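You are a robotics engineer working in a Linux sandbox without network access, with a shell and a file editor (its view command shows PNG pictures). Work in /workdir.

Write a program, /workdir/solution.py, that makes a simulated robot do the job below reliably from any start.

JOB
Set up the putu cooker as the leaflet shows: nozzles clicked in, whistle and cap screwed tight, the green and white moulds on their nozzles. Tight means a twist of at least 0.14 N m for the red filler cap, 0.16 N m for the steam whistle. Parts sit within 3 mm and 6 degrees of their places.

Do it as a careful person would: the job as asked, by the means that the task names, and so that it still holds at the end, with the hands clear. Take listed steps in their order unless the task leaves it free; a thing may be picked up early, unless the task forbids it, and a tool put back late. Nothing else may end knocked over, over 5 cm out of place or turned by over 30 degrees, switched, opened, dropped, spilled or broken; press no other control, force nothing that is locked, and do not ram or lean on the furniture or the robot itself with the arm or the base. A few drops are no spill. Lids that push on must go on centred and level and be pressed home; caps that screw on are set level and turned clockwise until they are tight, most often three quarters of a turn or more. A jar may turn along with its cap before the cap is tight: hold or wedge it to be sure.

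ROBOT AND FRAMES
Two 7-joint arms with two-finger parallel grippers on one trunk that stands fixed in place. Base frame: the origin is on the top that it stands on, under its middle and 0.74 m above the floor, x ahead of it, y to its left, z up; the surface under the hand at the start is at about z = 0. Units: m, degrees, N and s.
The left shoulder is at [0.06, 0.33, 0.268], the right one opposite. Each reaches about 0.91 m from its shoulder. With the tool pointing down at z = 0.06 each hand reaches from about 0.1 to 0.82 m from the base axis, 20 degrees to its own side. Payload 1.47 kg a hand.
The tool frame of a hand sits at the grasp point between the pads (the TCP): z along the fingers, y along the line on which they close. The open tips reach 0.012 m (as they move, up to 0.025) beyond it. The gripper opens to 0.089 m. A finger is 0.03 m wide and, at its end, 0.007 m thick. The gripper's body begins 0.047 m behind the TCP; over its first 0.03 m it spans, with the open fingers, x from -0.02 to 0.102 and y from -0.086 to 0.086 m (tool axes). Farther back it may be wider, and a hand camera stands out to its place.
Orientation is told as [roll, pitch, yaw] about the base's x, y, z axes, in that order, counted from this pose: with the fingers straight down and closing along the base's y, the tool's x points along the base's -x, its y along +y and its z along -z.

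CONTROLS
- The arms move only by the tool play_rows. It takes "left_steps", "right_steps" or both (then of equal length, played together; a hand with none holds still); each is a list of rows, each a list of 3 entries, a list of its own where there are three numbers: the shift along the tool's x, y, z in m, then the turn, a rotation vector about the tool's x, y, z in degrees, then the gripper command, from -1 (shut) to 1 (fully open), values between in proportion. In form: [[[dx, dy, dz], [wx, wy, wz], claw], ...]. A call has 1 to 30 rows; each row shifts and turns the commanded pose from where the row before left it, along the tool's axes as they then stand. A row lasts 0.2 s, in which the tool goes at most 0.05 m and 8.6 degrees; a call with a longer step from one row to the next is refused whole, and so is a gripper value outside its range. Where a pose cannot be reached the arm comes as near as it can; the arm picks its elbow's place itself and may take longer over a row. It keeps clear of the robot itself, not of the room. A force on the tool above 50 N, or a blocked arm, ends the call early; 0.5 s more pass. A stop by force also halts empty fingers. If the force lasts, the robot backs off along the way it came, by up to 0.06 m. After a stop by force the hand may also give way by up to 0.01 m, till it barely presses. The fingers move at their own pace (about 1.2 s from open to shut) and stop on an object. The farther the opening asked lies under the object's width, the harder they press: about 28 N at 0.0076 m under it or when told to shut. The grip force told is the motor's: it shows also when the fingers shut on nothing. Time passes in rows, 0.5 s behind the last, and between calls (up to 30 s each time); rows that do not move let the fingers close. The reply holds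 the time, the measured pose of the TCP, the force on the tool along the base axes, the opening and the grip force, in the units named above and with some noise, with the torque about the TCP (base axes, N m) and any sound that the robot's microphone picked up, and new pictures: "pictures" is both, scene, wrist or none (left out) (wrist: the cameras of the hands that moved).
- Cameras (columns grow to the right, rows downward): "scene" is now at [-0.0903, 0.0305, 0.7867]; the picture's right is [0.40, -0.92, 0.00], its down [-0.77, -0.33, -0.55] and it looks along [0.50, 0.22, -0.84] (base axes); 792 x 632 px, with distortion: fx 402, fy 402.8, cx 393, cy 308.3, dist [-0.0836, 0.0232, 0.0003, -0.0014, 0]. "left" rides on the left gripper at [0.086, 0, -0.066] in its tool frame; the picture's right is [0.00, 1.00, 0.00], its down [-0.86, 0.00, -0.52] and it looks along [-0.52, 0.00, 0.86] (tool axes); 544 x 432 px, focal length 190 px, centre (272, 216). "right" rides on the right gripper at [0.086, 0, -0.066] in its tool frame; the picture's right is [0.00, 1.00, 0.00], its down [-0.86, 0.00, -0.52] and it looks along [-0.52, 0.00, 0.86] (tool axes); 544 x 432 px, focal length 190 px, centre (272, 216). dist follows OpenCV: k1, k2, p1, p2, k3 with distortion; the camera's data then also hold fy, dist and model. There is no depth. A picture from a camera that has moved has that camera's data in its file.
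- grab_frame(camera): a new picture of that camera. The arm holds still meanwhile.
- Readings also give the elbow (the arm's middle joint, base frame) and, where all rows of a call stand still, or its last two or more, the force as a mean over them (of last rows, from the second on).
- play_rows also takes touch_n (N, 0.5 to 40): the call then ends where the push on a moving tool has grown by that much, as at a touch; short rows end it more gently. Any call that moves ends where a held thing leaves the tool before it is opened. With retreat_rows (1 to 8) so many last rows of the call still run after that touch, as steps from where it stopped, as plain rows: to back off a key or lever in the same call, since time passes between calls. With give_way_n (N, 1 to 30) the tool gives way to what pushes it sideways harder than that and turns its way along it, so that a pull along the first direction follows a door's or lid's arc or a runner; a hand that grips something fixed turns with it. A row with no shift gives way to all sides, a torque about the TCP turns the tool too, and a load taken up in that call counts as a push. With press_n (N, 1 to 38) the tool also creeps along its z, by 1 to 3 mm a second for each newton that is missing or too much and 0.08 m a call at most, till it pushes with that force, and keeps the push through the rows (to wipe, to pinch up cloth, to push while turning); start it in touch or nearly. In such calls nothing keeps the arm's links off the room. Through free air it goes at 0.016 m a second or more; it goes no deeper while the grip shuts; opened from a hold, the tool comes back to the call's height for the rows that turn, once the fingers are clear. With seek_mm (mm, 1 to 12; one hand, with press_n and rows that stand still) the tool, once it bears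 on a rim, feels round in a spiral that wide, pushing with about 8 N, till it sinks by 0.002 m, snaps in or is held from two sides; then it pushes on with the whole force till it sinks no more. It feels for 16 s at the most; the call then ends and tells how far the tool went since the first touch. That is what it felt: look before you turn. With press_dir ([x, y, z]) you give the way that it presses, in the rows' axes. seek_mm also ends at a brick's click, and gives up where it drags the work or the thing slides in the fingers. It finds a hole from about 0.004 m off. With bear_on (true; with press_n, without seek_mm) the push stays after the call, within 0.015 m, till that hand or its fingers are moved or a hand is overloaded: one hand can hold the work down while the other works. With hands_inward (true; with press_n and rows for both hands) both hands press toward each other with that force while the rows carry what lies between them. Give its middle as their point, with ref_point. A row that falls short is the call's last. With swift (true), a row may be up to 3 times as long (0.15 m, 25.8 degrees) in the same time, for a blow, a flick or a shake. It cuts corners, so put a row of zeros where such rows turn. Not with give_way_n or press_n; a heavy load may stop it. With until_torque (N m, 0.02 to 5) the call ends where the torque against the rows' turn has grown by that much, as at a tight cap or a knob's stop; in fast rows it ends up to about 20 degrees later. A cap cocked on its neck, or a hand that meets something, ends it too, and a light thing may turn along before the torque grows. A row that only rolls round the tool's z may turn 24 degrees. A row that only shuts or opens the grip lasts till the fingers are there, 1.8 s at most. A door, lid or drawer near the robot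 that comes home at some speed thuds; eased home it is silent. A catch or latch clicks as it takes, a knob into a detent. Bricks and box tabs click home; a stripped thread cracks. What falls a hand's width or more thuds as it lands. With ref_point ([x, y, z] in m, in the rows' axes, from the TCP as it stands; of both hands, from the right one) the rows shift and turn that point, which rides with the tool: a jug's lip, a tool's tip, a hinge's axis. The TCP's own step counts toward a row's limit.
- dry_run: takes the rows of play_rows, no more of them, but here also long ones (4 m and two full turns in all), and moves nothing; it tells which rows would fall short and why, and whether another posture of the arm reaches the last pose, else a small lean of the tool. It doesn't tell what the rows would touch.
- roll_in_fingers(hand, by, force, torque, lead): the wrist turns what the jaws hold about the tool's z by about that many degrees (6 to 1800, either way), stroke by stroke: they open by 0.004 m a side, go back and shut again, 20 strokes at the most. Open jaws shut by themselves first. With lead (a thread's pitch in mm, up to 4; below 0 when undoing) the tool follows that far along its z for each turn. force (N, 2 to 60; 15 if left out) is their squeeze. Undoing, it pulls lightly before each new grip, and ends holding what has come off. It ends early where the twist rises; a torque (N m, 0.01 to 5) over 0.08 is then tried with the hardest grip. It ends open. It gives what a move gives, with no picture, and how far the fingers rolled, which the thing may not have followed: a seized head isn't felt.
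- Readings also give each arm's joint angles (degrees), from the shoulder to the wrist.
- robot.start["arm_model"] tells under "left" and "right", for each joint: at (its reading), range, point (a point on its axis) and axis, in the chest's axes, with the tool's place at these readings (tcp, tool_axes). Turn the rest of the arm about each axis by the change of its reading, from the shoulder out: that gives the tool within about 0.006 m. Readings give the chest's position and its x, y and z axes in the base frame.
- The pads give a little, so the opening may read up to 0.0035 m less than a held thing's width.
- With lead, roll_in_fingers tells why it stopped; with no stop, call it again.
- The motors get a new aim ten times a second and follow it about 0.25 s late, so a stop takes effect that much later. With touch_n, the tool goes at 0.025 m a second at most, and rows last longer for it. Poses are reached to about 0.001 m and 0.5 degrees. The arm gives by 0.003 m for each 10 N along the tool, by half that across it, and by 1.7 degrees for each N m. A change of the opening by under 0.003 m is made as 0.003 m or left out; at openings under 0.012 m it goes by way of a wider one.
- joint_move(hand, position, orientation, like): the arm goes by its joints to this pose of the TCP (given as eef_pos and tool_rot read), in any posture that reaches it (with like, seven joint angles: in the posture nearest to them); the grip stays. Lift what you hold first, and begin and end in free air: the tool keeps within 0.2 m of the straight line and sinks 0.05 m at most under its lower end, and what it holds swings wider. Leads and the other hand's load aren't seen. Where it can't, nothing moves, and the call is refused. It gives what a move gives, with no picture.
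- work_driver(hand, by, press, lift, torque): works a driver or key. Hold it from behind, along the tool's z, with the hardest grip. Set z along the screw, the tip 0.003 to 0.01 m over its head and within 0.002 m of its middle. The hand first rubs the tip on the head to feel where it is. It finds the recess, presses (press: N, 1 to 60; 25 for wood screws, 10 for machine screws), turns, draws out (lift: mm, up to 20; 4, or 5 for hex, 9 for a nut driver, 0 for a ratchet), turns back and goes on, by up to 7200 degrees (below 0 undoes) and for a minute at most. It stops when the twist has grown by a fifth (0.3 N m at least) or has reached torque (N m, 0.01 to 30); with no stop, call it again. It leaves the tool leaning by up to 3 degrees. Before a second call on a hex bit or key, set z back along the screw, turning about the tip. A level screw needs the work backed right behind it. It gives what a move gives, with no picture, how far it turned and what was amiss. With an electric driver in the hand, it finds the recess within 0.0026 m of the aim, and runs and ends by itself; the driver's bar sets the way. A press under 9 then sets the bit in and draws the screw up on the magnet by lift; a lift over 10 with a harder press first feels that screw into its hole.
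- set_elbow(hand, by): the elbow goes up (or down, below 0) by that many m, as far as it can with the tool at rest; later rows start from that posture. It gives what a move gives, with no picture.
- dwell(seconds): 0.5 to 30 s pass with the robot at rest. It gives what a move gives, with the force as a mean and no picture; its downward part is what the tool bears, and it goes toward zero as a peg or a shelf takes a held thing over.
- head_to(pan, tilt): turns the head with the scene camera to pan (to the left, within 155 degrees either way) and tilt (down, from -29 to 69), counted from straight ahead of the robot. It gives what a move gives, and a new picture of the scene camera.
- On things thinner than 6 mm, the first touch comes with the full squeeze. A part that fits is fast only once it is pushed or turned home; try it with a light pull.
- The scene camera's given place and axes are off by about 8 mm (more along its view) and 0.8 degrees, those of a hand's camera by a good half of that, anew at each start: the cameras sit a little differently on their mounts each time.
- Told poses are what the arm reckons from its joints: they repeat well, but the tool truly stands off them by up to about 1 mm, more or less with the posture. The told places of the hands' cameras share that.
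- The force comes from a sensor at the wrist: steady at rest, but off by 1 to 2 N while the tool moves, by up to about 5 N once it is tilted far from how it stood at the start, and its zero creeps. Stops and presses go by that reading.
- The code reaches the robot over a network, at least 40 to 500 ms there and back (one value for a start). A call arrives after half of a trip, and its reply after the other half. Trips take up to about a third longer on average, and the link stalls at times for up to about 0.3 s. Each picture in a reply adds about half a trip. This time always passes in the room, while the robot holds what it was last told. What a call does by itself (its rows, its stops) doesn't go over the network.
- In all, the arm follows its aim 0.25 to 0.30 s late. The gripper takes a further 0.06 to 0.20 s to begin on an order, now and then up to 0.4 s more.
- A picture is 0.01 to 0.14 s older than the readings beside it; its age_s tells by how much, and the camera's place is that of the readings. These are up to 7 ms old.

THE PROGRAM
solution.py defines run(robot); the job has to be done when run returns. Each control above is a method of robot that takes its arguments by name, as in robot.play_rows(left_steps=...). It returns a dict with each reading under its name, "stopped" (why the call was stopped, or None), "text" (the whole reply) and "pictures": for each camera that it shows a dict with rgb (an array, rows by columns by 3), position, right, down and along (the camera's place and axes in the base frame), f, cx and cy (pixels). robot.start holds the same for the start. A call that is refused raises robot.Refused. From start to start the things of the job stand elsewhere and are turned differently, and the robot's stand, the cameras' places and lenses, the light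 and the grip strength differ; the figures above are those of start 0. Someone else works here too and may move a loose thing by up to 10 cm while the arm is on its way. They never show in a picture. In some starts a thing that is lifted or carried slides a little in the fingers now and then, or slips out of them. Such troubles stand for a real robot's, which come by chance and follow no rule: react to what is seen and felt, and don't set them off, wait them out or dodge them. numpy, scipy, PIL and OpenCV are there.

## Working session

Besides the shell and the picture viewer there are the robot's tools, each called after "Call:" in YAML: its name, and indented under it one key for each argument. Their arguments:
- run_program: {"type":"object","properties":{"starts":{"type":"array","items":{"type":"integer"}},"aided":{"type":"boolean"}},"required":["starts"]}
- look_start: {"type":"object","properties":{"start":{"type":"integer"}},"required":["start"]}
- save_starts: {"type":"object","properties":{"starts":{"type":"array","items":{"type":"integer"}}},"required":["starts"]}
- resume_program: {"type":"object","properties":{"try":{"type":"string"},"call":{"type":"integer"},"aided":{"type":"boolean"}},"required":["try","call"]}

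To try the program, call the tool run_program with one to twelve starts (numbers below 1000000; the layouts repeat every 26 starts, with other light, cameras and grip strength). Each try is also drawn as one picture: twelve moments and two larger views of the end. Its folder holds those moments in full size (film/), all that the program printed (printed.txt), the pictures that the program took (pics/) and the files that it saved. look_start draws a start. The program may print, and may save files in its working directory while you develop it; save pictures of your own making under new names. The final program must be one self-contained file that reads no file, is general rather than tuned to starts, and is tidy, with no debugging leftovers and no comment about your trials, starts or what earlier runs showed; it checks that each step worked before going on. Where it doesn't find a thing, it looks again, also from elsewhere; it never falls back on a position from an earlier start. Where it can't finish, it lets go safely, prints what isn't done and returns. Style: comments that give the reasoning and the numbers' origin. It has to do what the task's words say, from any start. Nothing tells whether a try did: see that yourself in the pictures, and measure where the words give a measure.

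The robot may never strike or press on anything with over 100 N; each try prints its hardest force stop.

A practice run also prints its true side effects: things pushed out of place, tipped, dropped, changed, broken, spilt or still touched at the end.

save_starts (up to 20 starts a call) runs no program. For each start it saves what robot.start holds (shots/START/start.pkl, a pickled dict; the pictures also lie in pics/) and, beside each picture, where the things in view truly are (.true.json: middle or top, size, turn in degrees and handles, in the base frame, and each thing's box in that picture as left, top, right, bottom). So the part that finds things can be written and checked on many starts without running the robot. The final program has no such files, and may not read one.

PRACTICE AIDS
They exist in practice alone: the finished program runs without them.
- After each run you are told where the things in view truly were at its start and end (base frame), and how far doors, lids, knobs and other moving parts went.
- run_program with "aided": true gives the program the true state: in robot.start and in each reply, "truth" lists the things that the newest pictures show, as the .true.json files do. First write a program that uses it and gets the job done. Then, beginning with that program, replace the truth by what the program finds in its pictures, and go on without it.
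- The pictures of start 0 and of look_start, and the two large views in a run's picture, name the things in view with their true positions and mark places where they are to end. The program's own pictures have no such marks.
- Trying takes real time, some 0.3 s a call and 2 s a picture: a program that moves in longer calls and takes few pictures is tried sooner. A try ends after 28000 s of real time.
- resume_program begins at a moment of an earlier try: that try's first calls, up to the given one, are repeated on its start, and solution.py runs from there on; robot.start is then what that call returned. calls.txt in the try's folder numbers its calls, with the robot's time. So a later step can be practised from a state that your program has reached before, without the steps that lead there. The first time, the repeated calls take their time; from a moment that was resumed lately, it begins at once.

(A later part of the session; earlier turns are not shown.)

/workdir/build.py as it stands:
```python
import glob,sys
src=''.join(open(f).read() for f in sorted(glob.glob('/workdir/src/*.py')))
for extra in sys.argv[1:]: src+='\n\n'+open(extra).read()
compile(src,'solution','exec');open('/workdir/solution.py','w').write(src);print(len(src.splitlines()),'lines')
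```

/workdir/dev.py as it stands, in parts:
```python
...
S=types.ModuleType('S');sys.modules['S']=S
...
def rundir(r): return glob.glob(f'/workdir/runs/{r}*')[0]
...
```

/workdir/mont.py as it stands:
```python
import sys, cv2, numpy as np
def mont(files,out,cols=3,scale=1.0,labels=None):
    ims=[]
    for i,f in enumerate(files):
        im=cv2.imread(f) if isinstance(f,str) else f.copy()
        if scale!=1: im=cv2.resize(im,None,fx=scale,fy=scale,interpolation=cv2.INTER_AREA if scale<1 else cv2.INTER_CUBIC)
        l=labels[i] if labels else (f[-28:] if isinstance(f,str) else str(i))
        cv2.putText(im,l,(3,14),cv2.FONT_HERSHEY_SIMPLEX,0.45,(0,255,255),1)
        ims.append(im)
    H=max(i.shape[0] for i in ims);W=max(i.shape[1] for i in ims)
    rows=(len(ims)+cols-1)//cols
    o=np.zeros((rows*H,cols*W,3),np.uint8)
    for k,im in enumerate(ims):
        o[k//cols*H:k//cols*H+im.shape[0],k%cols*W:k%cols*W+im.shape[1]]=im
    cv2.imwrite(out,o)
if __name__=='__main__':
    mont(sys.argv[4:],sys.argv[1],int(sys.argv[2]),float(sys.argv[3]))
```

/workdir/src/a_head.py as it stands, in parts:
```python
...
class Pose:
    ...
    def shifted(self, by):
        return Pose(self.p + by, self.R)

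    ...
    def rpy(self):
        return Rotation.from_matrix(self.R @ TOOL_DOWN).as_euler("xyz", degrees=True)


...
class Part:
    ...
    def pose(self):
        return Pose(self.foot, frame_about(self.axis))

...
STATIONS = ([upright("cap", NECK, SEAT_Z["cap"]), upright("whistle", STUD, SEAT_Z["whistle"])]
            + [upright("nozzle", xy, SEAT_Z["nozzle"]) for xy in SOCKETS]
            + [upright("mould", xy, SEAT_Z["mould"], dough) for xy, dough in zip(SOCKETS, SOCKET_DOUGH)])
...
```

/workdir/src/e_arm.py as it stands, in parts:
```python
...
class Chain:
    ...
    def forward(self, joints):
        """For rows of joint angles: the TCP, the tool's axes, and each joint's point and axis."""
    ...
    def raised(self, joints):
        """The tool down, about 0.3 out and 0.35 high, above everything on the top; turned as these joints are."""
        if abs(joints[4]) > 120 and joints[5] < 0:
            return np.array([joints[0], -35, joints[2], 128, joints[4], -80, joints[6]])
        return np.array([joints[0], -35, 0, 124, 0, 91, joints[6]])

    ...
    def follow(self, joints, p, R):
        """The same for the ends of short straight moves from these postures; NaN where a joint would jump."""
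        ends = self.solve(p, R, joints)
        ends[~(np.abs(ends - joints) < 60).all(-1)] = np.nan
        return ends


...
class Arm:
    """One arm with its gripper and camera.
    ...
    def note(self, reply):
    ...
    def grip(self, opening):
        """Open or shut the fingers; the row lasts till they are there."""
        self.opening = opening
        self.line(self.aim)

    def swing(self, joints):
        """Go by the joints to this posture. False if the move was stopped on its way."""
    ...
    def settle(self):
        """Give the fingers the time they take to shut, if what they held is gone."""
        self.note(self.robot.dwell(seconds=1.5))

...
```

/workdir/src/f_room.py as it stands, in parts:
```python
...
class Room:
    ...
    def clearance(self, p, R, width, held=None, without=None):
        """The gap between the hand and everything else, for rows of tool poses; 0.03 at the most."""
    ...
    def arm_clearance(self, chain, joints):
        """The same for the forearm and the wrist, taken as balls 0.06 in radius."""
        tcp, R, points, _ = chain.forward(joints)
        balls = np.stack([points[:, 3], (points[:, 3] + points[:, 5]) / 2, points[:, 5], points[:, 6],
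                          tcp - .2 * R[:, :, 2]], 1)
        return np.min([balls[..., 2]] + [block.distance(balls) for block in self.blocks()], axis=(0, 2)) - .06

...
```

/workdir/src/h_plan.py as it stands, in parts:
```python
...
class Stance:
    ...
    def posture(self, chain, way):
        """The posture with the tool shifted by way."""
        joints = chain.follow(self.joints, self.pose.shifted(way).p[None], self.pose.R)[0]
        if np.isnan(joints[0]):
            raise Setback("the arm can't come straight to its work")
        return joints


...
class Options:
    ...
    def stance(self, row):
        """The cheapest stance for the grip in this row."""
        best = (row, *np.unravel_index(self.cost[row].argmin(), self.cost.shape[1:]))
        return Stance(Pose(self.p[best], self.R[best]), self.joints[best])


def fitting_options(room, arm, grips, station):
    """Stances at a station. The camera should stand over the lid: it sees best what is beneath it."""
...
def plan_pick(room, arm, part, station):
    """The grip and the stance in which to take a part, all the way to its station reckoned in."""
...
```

Call:
resume_program:
  try: "022_start2"
  call: 309
  aided: true

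```text
start 2: the program ran to its end; ended at 764 s after 15 calls; force stops 0; side effects: putu nozzle2 is still touched; picture: runs/024_start2/film.png
truly, at the start (base frame, m): putu boiler middle [0.344, 0.082, 0.052], turned -93.0 degrees; bamboo mould of green dough middle [0.383, -0.127, 0.042], turned -91.0 degrees; bamboo mould of white dough middle [0.463, -0.129, 0.042], turned -91.0 degrees; bamboo mould of white dough middle [0.461, -0.209, 0.042], turned -91.0 degrees; bamboo mould of green dough middle [0.381, -0.207, 0.042], turned -91.0 degrees; steam nozzle middle [0.336, 0.276, 0.029], turned 94.0 degrees; steam nozzle middle [0.237, 0.369, 0.029], turned 165.0 degrees; steam nozzle middle [0.203, 0.258, 0.029], turned 65.0 degrees; red filler cap middle [0.486, 0.438, 0.017], turned -71.0 degrees; steam whistle middle [0.455, 0.26, 0.021], turned -35.0 degrees; packed snack box middle [0.651, 0.35, 0.229], turned -90.0 degrees; packed snack box middle [0.661, 0.348, 0.174], turned -92.0 degrees; packed snack box middle [0.655, 0.546, 0.174], turned -87.0 degrees; nozzle board middle [0.335, 0.375, 0.012], turned -90.0 degrees; packed snack box middle [0.66, 0.404, 0.028], turned -92.0 degrees; leaflet middle [0.642, -0.075, 0.133], turned -94.0 degrees
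truly, at the end (base frame, m): putu boiler middle [0.344, 0.082, 0.052], turned -93.0 degrees; bamboo mould of green dough middle [0.383, -0.127, 0.042], turned -93.0 degrees; bamboo mould of white dough middle [0.463, -0.129, 0.042], turned -91.0 degrees; bamboo mould of white dough middle [0.461, -0.209, 0.042], turned -91.0 degrees; bamboo mould of green dough middle [0.381, -0.207, 0.042], turned -91.0 degrees; steam nozzle middle [0.388, 0.151, 0.106], turned -131.0 degrees; steam nozzle middle [0.237, 0.369, 0.029], turned 165.0 degrees; steam nozzle middle [0.447, -0.012, 0.539], turned 59.0 degrees; red filler cap middle [0.298, 0.012, 0.094], turned -155.0 degrees; steam whistle middle [0.423, -0.146, 0.016], turned -175.0 degrees; red checked towel middle [0.101, -0.582, 0.023], its own corners [[0.197, -0.528, 0.01], [0.129, -0.606, 0.001], [0.009, -0.67, 0.001], [0.134, -0.528, 0.02]], 20% lying open
[  4. -34.  20. 126. -96. -11. -24.] 0.0232
REF [  4. -34.  20. 126. -96. -11. -24.] -> [  2. -35.  15. 126. -64.  23. -24.] z 0.54 0.59 min 0.54 rpy [-81.  -8.  97.] 
REF [  4. -34.  20. 126. -96. -11. -24.] -> [  2. -35.  22. 126. -64.  23. -24.] z 0.54 0.57 min 0.54 rpy [-82. -12.  91.] 
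ok  [  4. -34.  20. 126. -96. -11. -24.] -> [  2. -35.  15. 126. -95. -11. -24.] z 0.54 0.57 min 0.54 rpy [-84. -37.  62.] 
ok  [  3. -35.  14. 126. -95. -10. -25.] -> [  4. -34.  20. 126. -96. -11. -24.] z 0.57 0.54 min 0.54 rpy [-81. -40.  54.] 
ok  [  5. -34.  20. 127. -95. -10. -25.] -> [  2. -35.  22. 126. -95.  23. -24.] z 0.54 0.59 min 0.54 rpy [-95. -41.  96.] 
ok  [  2. -35.  22. 126. -95.  24. -24.] -> [  4. -34.  20. 126. -96. -11. -24.] z 0.59 0.54 min 0.54 rpy [-81. -40.  54.] 
ok  [  4. -34.  20. 127. -94. -11. -26.] -> [  2. -35.  22. 126. -64. -11. -24.] z 0.54 0.61 min 0.54 rpy [-90. -10.  60.] 
ok  [  1. -35.  22. 126. -65. -11. -22.] -> [  4. -34.  20. 126. -96. -11. -24.] z 0.61 0.54 min 0.54 rpy [-81. -40.  54.] [ 2. -0. -1.  2.  6.  1. -7.]
ok  [  6. -34.  19. 128. -90. -10. -30.] -> [  2. -35.  20. 126. -85.   0. -24.] z 0.54 0.58 min 0.54 rpy [-87. -30.  70.] 
ok  [  2. -35.  20. 126. -86.  -0. -23.] -> [  4. -34.  20. 126. -96. -11. -24.] z 0.58 0.54 min 0.54 rpy [-81. -40.  54.] 
REF [  6. -34.  19. 127. -95. -10. -25.] -> [  2. -35.   8. 125. -32.  57. -24.] z 0.54 0.48 min 0.48 rpy [-47.   9. 132.] 
REF [  6. -34.  19. 127. -95. -10. -25.] -> [  2. -35.   0. 124.   0.  91. -24.] z 0.54 0.37 min 0.37 rpy [ -0.  -0. 154.] 
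REF [  6. -34.  19. 127. -95. -10. -25.] -> [  2. -35.  15. 126. -64.  23.   0.] z 0.54 0.59 min 0.54 rpy [-81.  15. 100.] 
REF [  6. -34.  19. 127. -95. -10. -25.] -> [  2. -35.  15. 126. -64.  23.  90.] z 0.54 0.59 min 0.54 rpy [  61.   72. -110.] 
REF [  6. -34.  19. 127. -95. -10. -25.] -> [   2.  -35.   15.  126.  -64.   23. -120.] z 0.54 0.59 min 0.54 rpy [ 59. -73. -52.]
```

```bash
cd /workdir && cat > x4.py <<'EOF'
def run(robot):
    arm=Arm(robot,'left');ch=arm.chain;arm.opening=0
    np.set_printoptions(precision=0,suppress=True,linewidth=200)
    S0=arm.joints.copy();print(S0,arm.width)
    def go(j,say=True):
        j=np.array(j,float);a=arm.joints;p,R=ch.forward(np.linspace(a,j,20))[:2];tl=np.degrees(np.arccos(-R[:,2,2]))
        try: arm.swing(j);ok=True
        except Setback as e: ok=False
        if say or not ok: print('ok ' if ok else 'REF',a[[2,4,5]],'->',j,'p',p[-1]*100,'tilt %.0f %.0f %.0f'%(tl[0],tl.max(),tl[-1]));
        return ok
    def back():
        return go(S0,False) or (go([2,-35,44,128,-160,-80,0],False) and go(S0,False))
    for j in ([2,-35,20,126,-80,23,-24],[2,-35,20,126,-72,23,-24],[2,-35,20,126,-64,10,-24],[2,-35,20,126,-95,50,-24],[2,-35,20,126,-40,-11,-24],[2,-35,20,126,-120,23,-24],[2,-35,20,126,-95,-11,70],[-50,-35,20,126,-95,-11,-24],[-50,-35,20,126,-64,23,-24]):
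        if go(j) and not back(): break
    try:
        p=ch.pose(np.array([2,-35,0,124,0,91,-24.]));d=robot.joint_move(hand='left',position=p.p.tolist(),orientation=p.rpy().tolist());arm.note(d);print('no like',arm.joints);back()
    except robot.Refused as e: print('no like',e)
    arm.grip(.06);arm.settle();print('dropped')
    for j in ([2,-35,15,126,-64,23,-24],[2,-35,0,124,0,91,-24]):
        if go(j) and not back(): break
EOF
python3 build.py x4.py
```

```text
1975 lines
```

Call:
resume_program:
  try: "022_start2"
  call: 309
  aided: true

```text
start 2: the program ran to its end; ended at 791 s after 22 calls; force stops 0; side effects: none; picture: runs/025_start2/film.png
truly, at the start (base frame, m): putu boiler middle [0.344, 0.082, 0.052], turned -93.0 degrees; bamboo mould of green dough middle [0.383, -0.127, 0.042], turned -91.0 degrees; bamboo mould of white dough middle [0.463, -0.129, 0.042], turned -91.0 degrees; bamboo mould of white dough middle [0.461, -0.209, 0.042], turned -91.0 degrees; bamboo mould of green dough middle [0.381, -0.207, 0.042], turned -91.0 degrees; steam nozzle middle [0.336, 0.276, 0.029], turned 94.0 degrees; steam nozzle middle [0.237, 0.369, 0.029], turned 165.0 degrees; steam nozzle middle [0.203, 0.258, 0.029], turned 65.0 degrees; red filler cap middle [0.486, 0.438, 0.017], turned -71.0 degrees; steam whistle middle [0.455, 0.26, 0.021], turned -35.0 degrees; packed snack box middle [0.651, 0.35, 0.229], turned -90.0 degrees; packed snack box middle [0.661, 0.348, 0.174], turned -92.0 degrees; packed snack box middle [0.655, 0.546, 0.174], turned -87.0 degrees; nozzle board middle [0.335, 0.375, 0.012], turned -90.0 degrees; packed snack box middle [0.66, 0.404, 0.028], turned -92.0 degrees; leaflet middle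 [0.642, -0.075, 0.133], turned -94.0 degrees
truly, at the end (base frame, m): putu boiler middle [0.344, 0.082, 0.052], turned -93.0 degrees; bamboo mould of green dough middle [0.377, -0.138, 0.042], turned -96.0 degrees; bamboo mould of white dough middle [0.463, -0.129, 0.042], turned -91.0 degrees; bamboo mould of white dough middle [0.461, -0.209, 0.042], turned -91.0 degrees; bamboo mould of green dough middle [0.381, -0.207, 0.042], turned -91.0 degrees; steam nozzle middle [0.388, 0.151, 0.106], turned -131.0 degrees; steam nozzle middle [0.237, 0.369, 0.029], turned 165.0 degrees; steam nozzle middle [0.379, -0.1, 0.02], turned -56.0 degrees; red filler cap middle [0.298, 0.012, 0.094], turned -155.0 degrees; steam whistle middle [0.423, -0.146, 0.016], turned -175.0 degrees; red checked towel middle [0.101, -0.582, 0.023], its own corners [[0.197, -0.528, 0.01], [0.129, -0.606, 0.001], [0.009, -0.67, 0.001], [0.134, -0.528, 0.02]], 20% lying open
[  4. -34.  20. 126. -96. -11. -24.] 0.0232
ok  [ 20. -96. -11.] -> [  2. -35.  20. 126. -80.  23. -24.] p [51. 14. 59.] tilt 83 89 88
REF [ 19. -96. -10.] -> [  2. -35.  20. 126. -72.  23. -24.] p [51. 14. 58.] tilt 83 87 85
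REF [ 19. -96. -10.] -> [  2. -35.  20. 126. -64.  10. -24.] p [49.  9. 59.] tilt 83 87 85
ok  [ 19. -96. -10.] -> [  2. -35.  20. 126. -95.  50. -24.] p [51. 25. 63.] tilt 83 101 101
ok  [ 19. -96. -10.] -> [  2. -35.  20. 126. -40. -11. -24.] p [45.  3. 66.] tilt 83 94 94
ok  [ 20. -91. -10.] -> [   2.  -35.   20.  126. -120.   23.  -24.] p [51. 13. 60.] tilt 83 102 102
REF [ 19. -96. -10.] -> [  2. -35.  20. 126. -95. -11.  70.] p [43.  1. 55.] tilt 83 84 84
ok  [ 19. -96. -10.] -> [-50. -35.  20. 126. -95. -11. -24.] p [54. 43. 55.] tilt 83 84 84
ok  [ 19. -97. -10.] -> [-50. -35.  20. 126. -64.  23. -24.] p [49. 57. 58.] tilt 83 87 82
no like it found no way there; nothing moved
dropped
ok  [ 18. -94.  -9.] -> [  2. -35.  15. 126. -64.  23. -24.] p [52. 19. 59.] tilt 84 87 82
ok  [ 19. -94.  -9.] -> [  2. -35.   0. 124.   0.  91. -24.] p [35. 32. 37.] tilt 83 87 0
```

```bash
cd /workdir && cat >> dev.py <<'EOF'
import io
def snaps(r): return pickle.load(open(rundir(r)+'/snaps.pkl','rb'))
def loadjob(r,n):
    sn=[s for s in snaps(r) if s[0]<=n][-1]
    class U(pickle.Unpickler):
        def persistent_load(s,k): return S.STATIONS[k] if isinstance(k,int) else None if k=='robot' else getattr(S,k)
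    return U(io.BytesIO(sn[2])).load(),S.STATIONS[sn[1]]
EOF
cat > t16.py <<'EOF'
from dev import *
def show(room,arm,j):
    ch=arm.chain;p=ch.pose(j);print('  joints',j.round(),'p',p.p,'gap',room.clearance(p.p[None],p.R[None],arm.width,arm.held),'arm',room.arm_clearance(ch,j[None]))
    for l in (.04,.08,.13,.2):
        j=ch.follow(j[None],p.shifted(l*S.UP).p[None],p.R)[0]
        if np.isnan(j[0]): print('   lift',l,'nan');break
        print('   lift',l,j.round(),room.clearance(p.shifted(l*S.UP).p[None],p.R[None],arm.width,arm.held),room.arm_clearance(ch,j[None]))
def prof(room,arm,a,b):
    path=np.linspace(a,b,12);p,R=arm.chain.forward(path)[:2];print('   gap',(room.clearance(p,R,arm.width,arm.held)*1e3).round(),(room.arm_clearance(arm.chain,path)*1e3).round())
job,st=loadjob('022_start2',53);room,arm=job.room,job.arm;room.doubt=0
show(room,arm,arm.joints);f=S.fitting_options(room,arm,[job.grip],st);g=f.stance(0).posture(arm.chain,.036*S.UP);show(room,arm,g)
prof(room,arm,arm.joints,arm.chain.raised(arm.joints));prof(room,arm,arm.chain.raised(g),g)
job,st=loadjob('022_start4',118);room,arm=job.room,job.arm;room.doubt=0
part=[p for p in room.loose if p.kind=='whistle'][0];grip,s=S.plan_pick(room,arm,part,st);print(grip.pitch,grip.width);arm.width=grip.width+.012
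g=s.posture(arm.chain,-S.RUN_UP*s.pose.R[:,2]);show(room,arm,g);prof(room,arm,arm.chain.raised(g),g)
EOF
python3 t16.py; sed -n '/269 p84/,$p' runs/022_start4/log.txt | cut -c1-200 | head -42; sed -n 3,22p runs/022_start12/log.txt | cut -c1-200
```

```text
  joints [-13.   7.   9. 164.  23. -33. -19.] p [0.4793 0.4332 0.0898] gap [0.0081] arm [0.0638]
   lift 0.04 [-10.  -3.   9. 163.  36. -23. -29.] [0.0081] [0.0636]
   lift 0.08 [ -3.  -9.   9. 153.  84. -16. -74.] [0.0081] [0.0934]
   lift 0.13 nan
  joints [ 74.  41.   0.  88. -32. 115. 154.] p [ 0.2941 -0.0034  0.154 ] gap [0.0185] arm [0.0432]
   lift 0.04 [ 75.  37.   0.  87. -33. 119. 152.] [0.03] [0.0461]
   lift 0.08 [ 75.  34.   0.  85. -34. 123. 149.] [0.03] [0.0415]
   lift 0.13 [ 75.  31.   0.  82. -36. 128. 145.] [0.03] [0.0362]
   lift 0.2 [ 76.  30.   0.  74. -41. 136. 138.] [0.03] [0.0297]
   gap [  8. -13. -30. -41. -20.   2.  19.  30.  30.  30.  30.  30.] [ 64.  74.  57.  43.  37.  46.  68.  98. 135. 158. 161. 162.]
   gap [25. 30. 30. 30. 30. 30. 30. 30. 30. 30. 30. 19.] [27. 31. 27. 30. 40. 46. 33. 28. 28. 34. 42. 43.]
90.00000000000001 0.015
  joints [ -92.  -37.   33.  167. -148.  -53.   44.] p [0.1802 0.3877 0.1132] gap [0.0086] arm [0.005]
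   lift 0.04 [ -97.  -46.   33.  164. -148.  -65.   41.] [0.0086] [0.0069]
   lift 0.08 [-105.  -53.   33.  160. -148.  -76.   36.] [0.0086] [0.019]
   lift 0.13 nan
   gap [30. 30. 30. 30. 30. 30. 30. 30. 30. 30. 23.  9.] [99. 99. 98. 97. 97. 88. 73. 59. 45. 31. 18.  5.]
[269 p84 537s]  closed left w 0.0159 pitch -30 cost 1.55 lean 53 [ 21.   3.  -2. 162. -26.  66. 172.]
[275 p85 544s]  sight () True score None dfoot [-0.4  0.2 -0.3] dpitch 1.1 err[0.5 0.3 0.6] tilt 1.1/0 B[0.3774 0.1315] -92.51 err[0.4 0.5]
[277 p85 548s]   touch 3 False foot 0.0958 [-1.  -0.1  0.8]
[285 p87 560s]  inspect whistle 0.0962 score 0.94 err[ 0.3 -0.2  1.1] tilt 0.0/0 B[0.3773 0.1308] -92.54 err[-0.7 -0.2]
[312 p88 700s]  rolled 1062 62 [0.4192 0.0568 0.1198] True
[314 p88 716s]  rolled 1 1 [0.4196 0.0568 0.1196] True
[326 p90 732s]  inspect whistle 0.0918 score 0.86 err[ 0.1 -0.1  0.7] tilt 0.0/0 B[0.3773 0.1309] -92.61 err[-0.7 -0.1]
[340 p93 753s] found nozzle [0.4581 0.332  0.0287] 0 err[ 0.1  0.  -0.3] tilt 0.0/0
[353 p94 780s]  closed left w 0.0229 pitch 0 cost 0.33 lean 0 [  -0.    6.   -0.  144.    0.   31. -166.]
[357 p95 785s]  sight () True score 0.97 dfoot [-0.7 -0.  -0.2] dpitch 0.1 err[0.  0.3 0.2] tilt 0.1/0 B[0.3781 0.1307] -92.45 err[ 0.1 -0.3]
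[359 p95 789s]   touch 3 False foot 0.0966 [-0.8  0.   0. ]
[360 p95 792s]   touch 15 False foot 0.092 [-1.1  0.1  1.2]
[368 p97 804s]  inspect nozzle 0.093 score 0.88 err[0.2 0.5 0.8] tilt 0.0/2 B[0.3781 0.1304] -92.56 err[ 0.1 -0.6]
[377 p98 824s]   touch 20 False foot 0.0923 [-0.9  0.4  1.2]
[378 p98 828s]    heard snap play_rows
[378 p98 828s]   touch 30 False foot 0.088 [-1.6 -0.4  3.3]
[386 p100 842s]  inspect nozzle 0.0879 score 0.93 err[0.5 0.  0.7] tilt 0.0/0 B[0.3784 0.1309] -92.52 err[ 0.4 -0.1]
[399 p103 860s] found nozzle [0.4272 0.4103 0.0289] 0 err[ 0.2  0.3 -0.1] tilt 0.0/0
[410 p104 883s]  closed left w 0.0229 pitch 0 cost 0.33 lean 0 [-14.   2.   2. 148.  -0.  30. 168.]
[414 p105 888s]  sight () True score 0.91 dfoot [-0.2  0.2  0.1] dpitch 0.2 err[-0.1  0.1 -0.1] tilt 0.3/1 B[0.3782 0.131 ] -92.49 err[ 0.2 -0. ]
[416 p105 893s]   touch 3 False foot 0.0963 [-0.2 -0.7 -1.5]
[417 p105 896s]   touch 15 True foot 0.0926 [-4.6  0.5 10.6]
[425 p107 907s]  inspect nozzle 0.0932 score 0.87 err[-0. -0.  1.] tilt 0.0/2 B[0.378  0.1307] -92.50 err[-0.  -0.3]
[431 p108 920s]   touch 20 False foot 0.0918 [-0.5  0.1  0.9]
[432 p108 924s]    heard snap play_rows
[432 p108 924s]   touch 30 False foot 0.0883 [-1.2  0.5  2.1]
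[439 p110 935s]  inspect nozzle 0.0875 score 0.91 err[-0.3  0.2  0.3] tilt 0.0/0 B[0.3777 0.1308] -92.43 err[-0.3 -0.2]
[452 p113 954s] found nozzle [0.4492 0.5243 0.0288] 0 err[ 0.2  0.3 -0.2] tilt 0.0/0
[459 p114 968s]  closed left w 0.0232 pitch 0 cost 0.33 lean 0 [ -27.   11.    0.  136.   -0.   33. -146.]
[463 p115 973s]  sight () True score 0.91 dfoot [-0.4  0.1 -0.1] dpitch 0.0 err[ 0.2 -0.2  0.8] tilt 0.2/0 B[0.3781 0.1312] -92.54 err[0.1 0.2]
[465 p115 977s]   touch 3 False foot 0.097 [-0.7  0.2  0.1]
[466 p115 980s]   touch 15 True foot 0.0926 [-5.8  1.  13.4]
[473 p117 990s]  inspect nozzle 0.0927 score 0.88 err[0.3 0.7 0.5] tilt 0.0/2 B[0.3789 0.1309] -92.68 err[ 0.9 -0.1]
[481 p118 1010s]   touch 20 False foot 0.093 [-1.4  3.   2.4]
[482 p118 1013s]   touch 30 False foot 0.0915 [-0.2 -0.5  0.6]
[483 p118 1018s]    heard snap play_rows
[483 p118 1018s]   touch 39 False foot 0.0882 [-1.1  1.   2.5]
[490 p120 1029s]  inspect nozzle 0.087 score 0.9 err[ 0.7 -0.1 -0.2] tilt 0.0/0 B[0.3784 0.1312] -92.54 err[0.4 0.2]
[498 p123 1042s] found nozzle [0.197  0.6212 0.0166] 124 err[-0.   1.2  0.6] tilt 124.0/123
[509 p124 1068s]  closed left w 0.0397 pitch -80 cost 0.48 lean 44 [-41.  10.   1. 148. -54.  54. 154.]
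[514 p124 1084s]   touch 3 False foot 0.017 [-0.4 -0.4  0.8]
[516 p124 1087s]  relayed [0.4178 0.4711 0.0291] 50
[49 p16 81s] found cap [0.4974 0.2763 0.0172] 33 err[-0.6  0.3  0.2] tilt 32.5/32
[60 p17 102s]  closed left w 0.0359 pitch -40 cost 0.67 lean 8 [   9.   11.   -2.  143.   -3.   19. -166.]
[66 p17 118s]   touch 3 False foot 0.0071 [ 0.3  0.2 -0.1]
[68 p17 120s]  relayed [ 0.2348 -0.0712  0.0148] 20
[77 p20 133s] found cap [ 0.232  -0.071   0.0077] 0 err[ 0.   0.  -1.3] tilt 0.0/0
[87 p21 152s] SETBACK cap the fingers didn't close on it as they should @ ['pick_up']
[100 p26 170s] found cap [ 0.1664 -0.0398  0.0076] 0 err[ 0.4  0.2 -1.4] tilt 0.0/0
[108 p27 185s]  closed left w 0.0367 pitch 0 cost 0.57 lean 0 [ 69.   7.   4. 147.  -1.  26.  60.]
[113 p28 190s]  sight () True score 0.76 dfoot [-0.7 -0.   0.1] dpitch -1.2 err[-0.1 -0.7 -0.4] tilt 1.1/0 B[0.3898 0.0491] -89.49 err[-0.2  0.1]
[115 p28 194s]   touch 3 False foot 0.0926 [-0.3 -0.1  1. ]
[122 p30 204s]  inspect cap 0.0925 score 0.96 err[ 0.2  0.1 -0.4] tilt 0.0/0 B[0.3897 0.0493] -89.64 err[-0.3  0.3]
[147 p31 330s]  rolled 900 0 [ 0.3481 -0.0231  0.1148] True
[149 p31 344s]  rolled 1 1 [ 0.348  -0.0231  0.1145] True
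[156 p33 353s]  inspect cap 0.0852 score 0.99 err[-0.   0.1 -0.7] tilt 0.0/0 B[0.3897 0.0493] -89.76 err[-0.3  0.3]
[166 p36 368s] found whistle [0.3753 0.3046 0.0215] 96 err[0.3 0.6 0.5] tilt 96.2/96
[175 p37 385s]  closed left w 0.016 pitch 80 cost 0.85 lean 17 [ 10.   5.  -3. 145.  -5.  47. -10.]
[183 p38 397s]  sight () True score None dfoot [ 0.3 -0.   0.6] dpitch 0.2 err[ 0.  -0.5  0.3] tilt 0.3/1 B[0.3895 0.0481] -89.95 err[-0.5 -0.9]
[185 p38 401s]   touch 3 False foot 0.0954 [0.9 1.2 0.9]
[197 p40 416s]  inspect whistle 0.096 score 0.94 err[-0.4 -0.   0.9] tilt 0.0/0 B[0.3892 0.0489] -89.90 err[-0.8 -0.1]
[224 p41 552s]  rolled 1062 62 [ 0.4351 -0.0233  0.1196] True
```

```bash
cd /workdir && ls && wc -l src/*.py && cat src/a_head.py
```

```text
build.py
col.py
data
dbg.py
dev.py
ed.py
geo1.py
geo2.py
geo3.py
lib0.py
m.png
mont.py
p.py
pics
resume.py
runs
shots
solution.py
src
start0
t1.py
t10.py
t11.py
t12.py
t13.py
t14.py
t15.py
t16.py
t2.py
t3.py
t4.py
t5.py
t6.py
t7.py
t8.py
t9.py
v
x1.py
x2.py
x3.py
x4.py
  228 src/a_head.py
  341 src/b_vision.py
  155 src/c_boiler.py
  165 src/e_arm.py
  240 src/f_room.py
  169 src/g_survey.py
  233 src/h_plan.py
  422 src/i_job.py
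 1953 total
"""Set up the putu cooker as its leaflet shows.

The leaflet's order is: filler cap, steam whistle, four nozzles, four moulds.
Every part is a turned body, so one method serves for all of them: match its
outline in several pictures of a hand camera, search for a grasp that the arm
can reach without touching anything, and carry it to its station on the boiler.
A part that lies so that it cannot be fitted from above is first put down in a
better pose and taken anew.

Lengths are in m, angles in degrees and forces in N. The sizes of the parts were
measured in pictures of the calibrated hand cameras and by touch.
"""
import math
from dataclasses import dataclass, replace
from functools import lru_cache
from itertools import combinations, product

import cv2
import numpy as np
from scipy.ndimage import map_coordinates
from scipy.optimize import least_squares
from scipy.spatial import cKDTree
from scipy.spatial.transform import Rotation

# ---------------------------------------------------------------- the things

# Outlines as (radius, height over the foot), from the foot up.
PROFILES = {
    "cap": np.array([(.0183, 0), (.0183, .0163)]),
    "whistle": np.array([(.0130, 0), (.0130, .0134), (.0076, .0135), (.0076, .0570), (.0054, .0598)]),
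    "nozzle": np.array([(.0040, 0), (.0042, .0130), (.0198, .0135), (.0198, .0153), (.0114, .0157),
                        (.0112, .0281), (.0052, .0376)]),
    "mould": np.array([(.0177, 0), (.0179, .0706)]),
    "stud": np.array([(.0038, 0), (.0038, .011), (.0030, .012)]),
    "socket": np.array([(.0095, 0), (.0095, .0128)]),
    "neck": np.array([(.0145, 0), (.0145, .0117)]),
    "peg": np.array([(.011, 0), (.011, .014)]),      # the wooden holders on the board
}
# Radius of the opening in the top, or of the dough.
TOP_DISC = {"nozzle": .0022, "mould": .0134, "socket": .0056, "neck": .0113}
COLOURS = {"cap": "red", "whistle": "yellow", "nozzle": "yellow", "mould": "yellow", "stud": "yellow"}

# The boiler's frame has x towards the end with the stud and the neck, and y
# towards the stud's row, as in the leaflet's view from above.
NECK, STUD = (.072, -.042), (.072, .0452)
SOCKETS = [(-.072, .040), (0., .040), (-.072, -.040), (0., -.040)]
SOCKET_DOUGH = ["white", "green", "green", "white"]
BOILER_HALF = (.131, .085)      # with the handles
LID_HALF = (.108, .085)
LID_Z, STUD_FOOT_Z = .087, .0914
# Height of each part's foot once it is home.
SEAT_Z = {"cap": .0855, "whistle": .0914, "nozzle": .087, "mould": .103}
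# The same where it would stand on the rim of its station, and where it rests over or in it,
# not yet turned or pressed home.
RIM_Z = {"cap": .0987, "whistle": .1034, "nozzle": .0998, "mould": .1246}
REST_Z = {"cap": .093, "whistle": .095, "nozzle": .092, "mould": .103}

BOARD_HALF, BOARD_Z = (.125, .145), .010
PEGS = list(product((-.040, .040), (-.085, -.015)))     # in the board's frame
TRAY_HALF, TRAY_Z, TRAY_RIM_Z = (.085, .085), .005, .014
FURNITURE_Z = .27       # the shelves with their boxes, and the leaflet

UP = np.array([0., 0., 1.])
TOOL_DOWN = np.diag([-1., 1., -1.])     # the tool's axes at orientation [0, 0, 0]
HAND_CAMERA = np.array([.086, 0, -.066])


class Setback(Exception):
    """A step did not work out; the hand is safe, and the step may be tried again."""


# ---------------------------------------------------------------- geometry

def unit(v):
    return v / (np.linalg.norm(v, axis=-1, keepdims=True) + 1e-12)


def turn(axis, degrees):
    return Rotation.from_rotvec(np.multiply(axis, math.radians(degrees))).as_matrix()


def angle_between(a, b):
    return math.degrees(math.acos(np.clip(np.dot(a, b), -1, 1)))


def direction(tilt, azimuth):
    """The unit vector that leans by tilt from the vertical towards azimuth."""
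    t, a = math.radians(tilt), math.radians(azimuth)
    return np.array([math.sin(t) * math.cos(a), math.sin(t) * math.sin(a), math.cos(t)])


def frame_about(axis):
    """Axes (as columns) whose z is the given one."""
    x = unit(np.cross([0., 1., 0.] if abs(axis[1]) < .9 else [1., 0., 0.], axis))
    return np.column_stack([x, np.cross(axis, x), axis])


def circle(radius, height, count):
    t = np.linspace(0, 2 * np.pi, count, endpoint=False)
    return np.column_stack([radius * np.cos(t), radius * np.sin(t), np.full(count, height)])


def lattice(*axes):
    return np.stack(np.meshgrid(*axes, indexing="ij"), -1).reshape(-1, len(axes))


@dataclass(frozen=True, eq=False)
class Pose:
    """A frame: its origin, and its axes as columns."""
    p: np.ndarray
    R: np.ndarray

    def __matmul__(self, other):
        return Pose(self.apply(other.p), self.R @ other.R)

    def apply(self, points):
        return np.asarray(points) @ self.R.T + self.p

    def inverse(self):
        return Pose(-self.p @ self.R, self.R.T)

    def shifted(self, by):
        return Pose(self.p + by, self.R)

    @property
    def yaw(self):
        return math.degrees(math.atan2(self.R[1, 0], self.R[0, 0]))

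    def rpy(self):
        return Rotation.from_matrix(self.R @ TOOL_DOWN).as_euler("xyz", degrees=True)


def flat_pose(x, y, yaw):
    return Pose(np.array([x, y, 0.]), turn(UP, yaw))


@dataclass(frozen=True, eq=False)
class Part:
    """A turned part: the middle of its foot, and its axis from foot to top."""
    kind: str
    foot: np.ndarray
    axis: np.ndarray
    dough: str = ""

    @property
    def profile(self):
        return PROFILES[self.kind]

    @property
    def height(self):
        return self.profile[-1, 1]

    @property
    def centre(self):
        return self.foot + self.axis * self.height / 2

    @property
    def top(self):
        return self.foot + self.axis * self.height

    @property
    def tilt(self):
        return angle_between(self.axis, UP)

    @property
    def pose(self):
        return Pose(self.foot, frame_about(self.axis))

    @property
    def name(self):
        return f"{self.dough} {self.kind}".strip()

    def centred(self, centre, axis):
        return replace(self, foot=centre - axis * self.height / 2, axis=axis)

    def at_height(self, z):
        return replace(self, foot=np.append(self.foot[:2], z))

    def moved(self, pose):
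        return replace(self, foot=pose.apply(self.foot), axis=pose.R @ self.axis)

    def rings(self, count=24):
        """Points round each corner of the profile: (corner, point, xyz)."""
        return self.pose.apply([circle(r, h, count) for r, h in self.profile])

    def cloud(self, spacing=.006):
        """Points on the surface."""
        cuts = np.vstack([np.linspace(a, b, int(np.linalg.norm(b - a) / spacing) + 1, endpoint=False)
                          for a, b in zip(self.profile, self.profile[1:])] + [self.profile[-1]])
        return self.pose.apply(np.vstack([circle(r, h, max(6, int(6.6 * r / spacing))) for r, h in cuts]))

    def same(self, other):
        """Whether the other is this part, measured another time."""
        return other is not None and other.kind == self.kind and np.linalg.norm(other.centre - self.centre) < .012


def upright(kind, xy, z, dough=""):
    return Part(kind, np.array([xy[0], xy[1], z]), UP, dough)


# In the boiler's frame: what stands on the bare lid, and the parts at home in the leaflet's order.
FITTINGS = ([upright("neck", NECK, LID_Z), upright("stud", STUD, STUD_FOOT_Z)]
            + [upright("socket", xy, LID_Z) for xy in SOCKETS])
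STATIONS = ([upright("cap", NECK, SEAT_Z["cap"]), upright("whistle", STUD, SEAT_Z["whistle"])]
            + [upright("nozzle", xy, SEAT_Z["nozzle"]) for xy in SOCKETS]
            + [upright("mould", xy, SEAT_Z["mould"], dough) for xy, dough in zip(SOCKETS, SOCKET_DOUGH)])


# ---------------------------------------------------------------- the gripper's shape

def tip_depth(width):
    """How far the fingertips reach beyond the TCP at this opening.

    The fingers ride on links 0.055 long; this gives the stated 0.012 when open
    and 0.025 at the most.
    """
    return math.sqrt(.055 ** 2 - (width / 2 - .009) ** 2) - .030


def finger_blocks(width):
    """Both fingers as convex blocks of eight corners each, in the tool frame."""
    tip, pad = tip_depth(width), width / 2
    # Cuts across a finger from its tip back: (z, inner y, outer y, half width).
    cuts = [(tip, pad, pad + .007, .015), (tip - .020, pad, pad + .010, .015),
            (tip - .038, pad, pad + .020, .016), (tip - .062, pad + .010, pad + .042, .018)]
    return [np.array([(sx * half, side * y, z) for z, inner, outer, half in pair
                      for y in (inner, outer) for sx in (-1, 1)])
            for side in (-1, 1) for pair in zip(cuts, cuts[1:])]
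```

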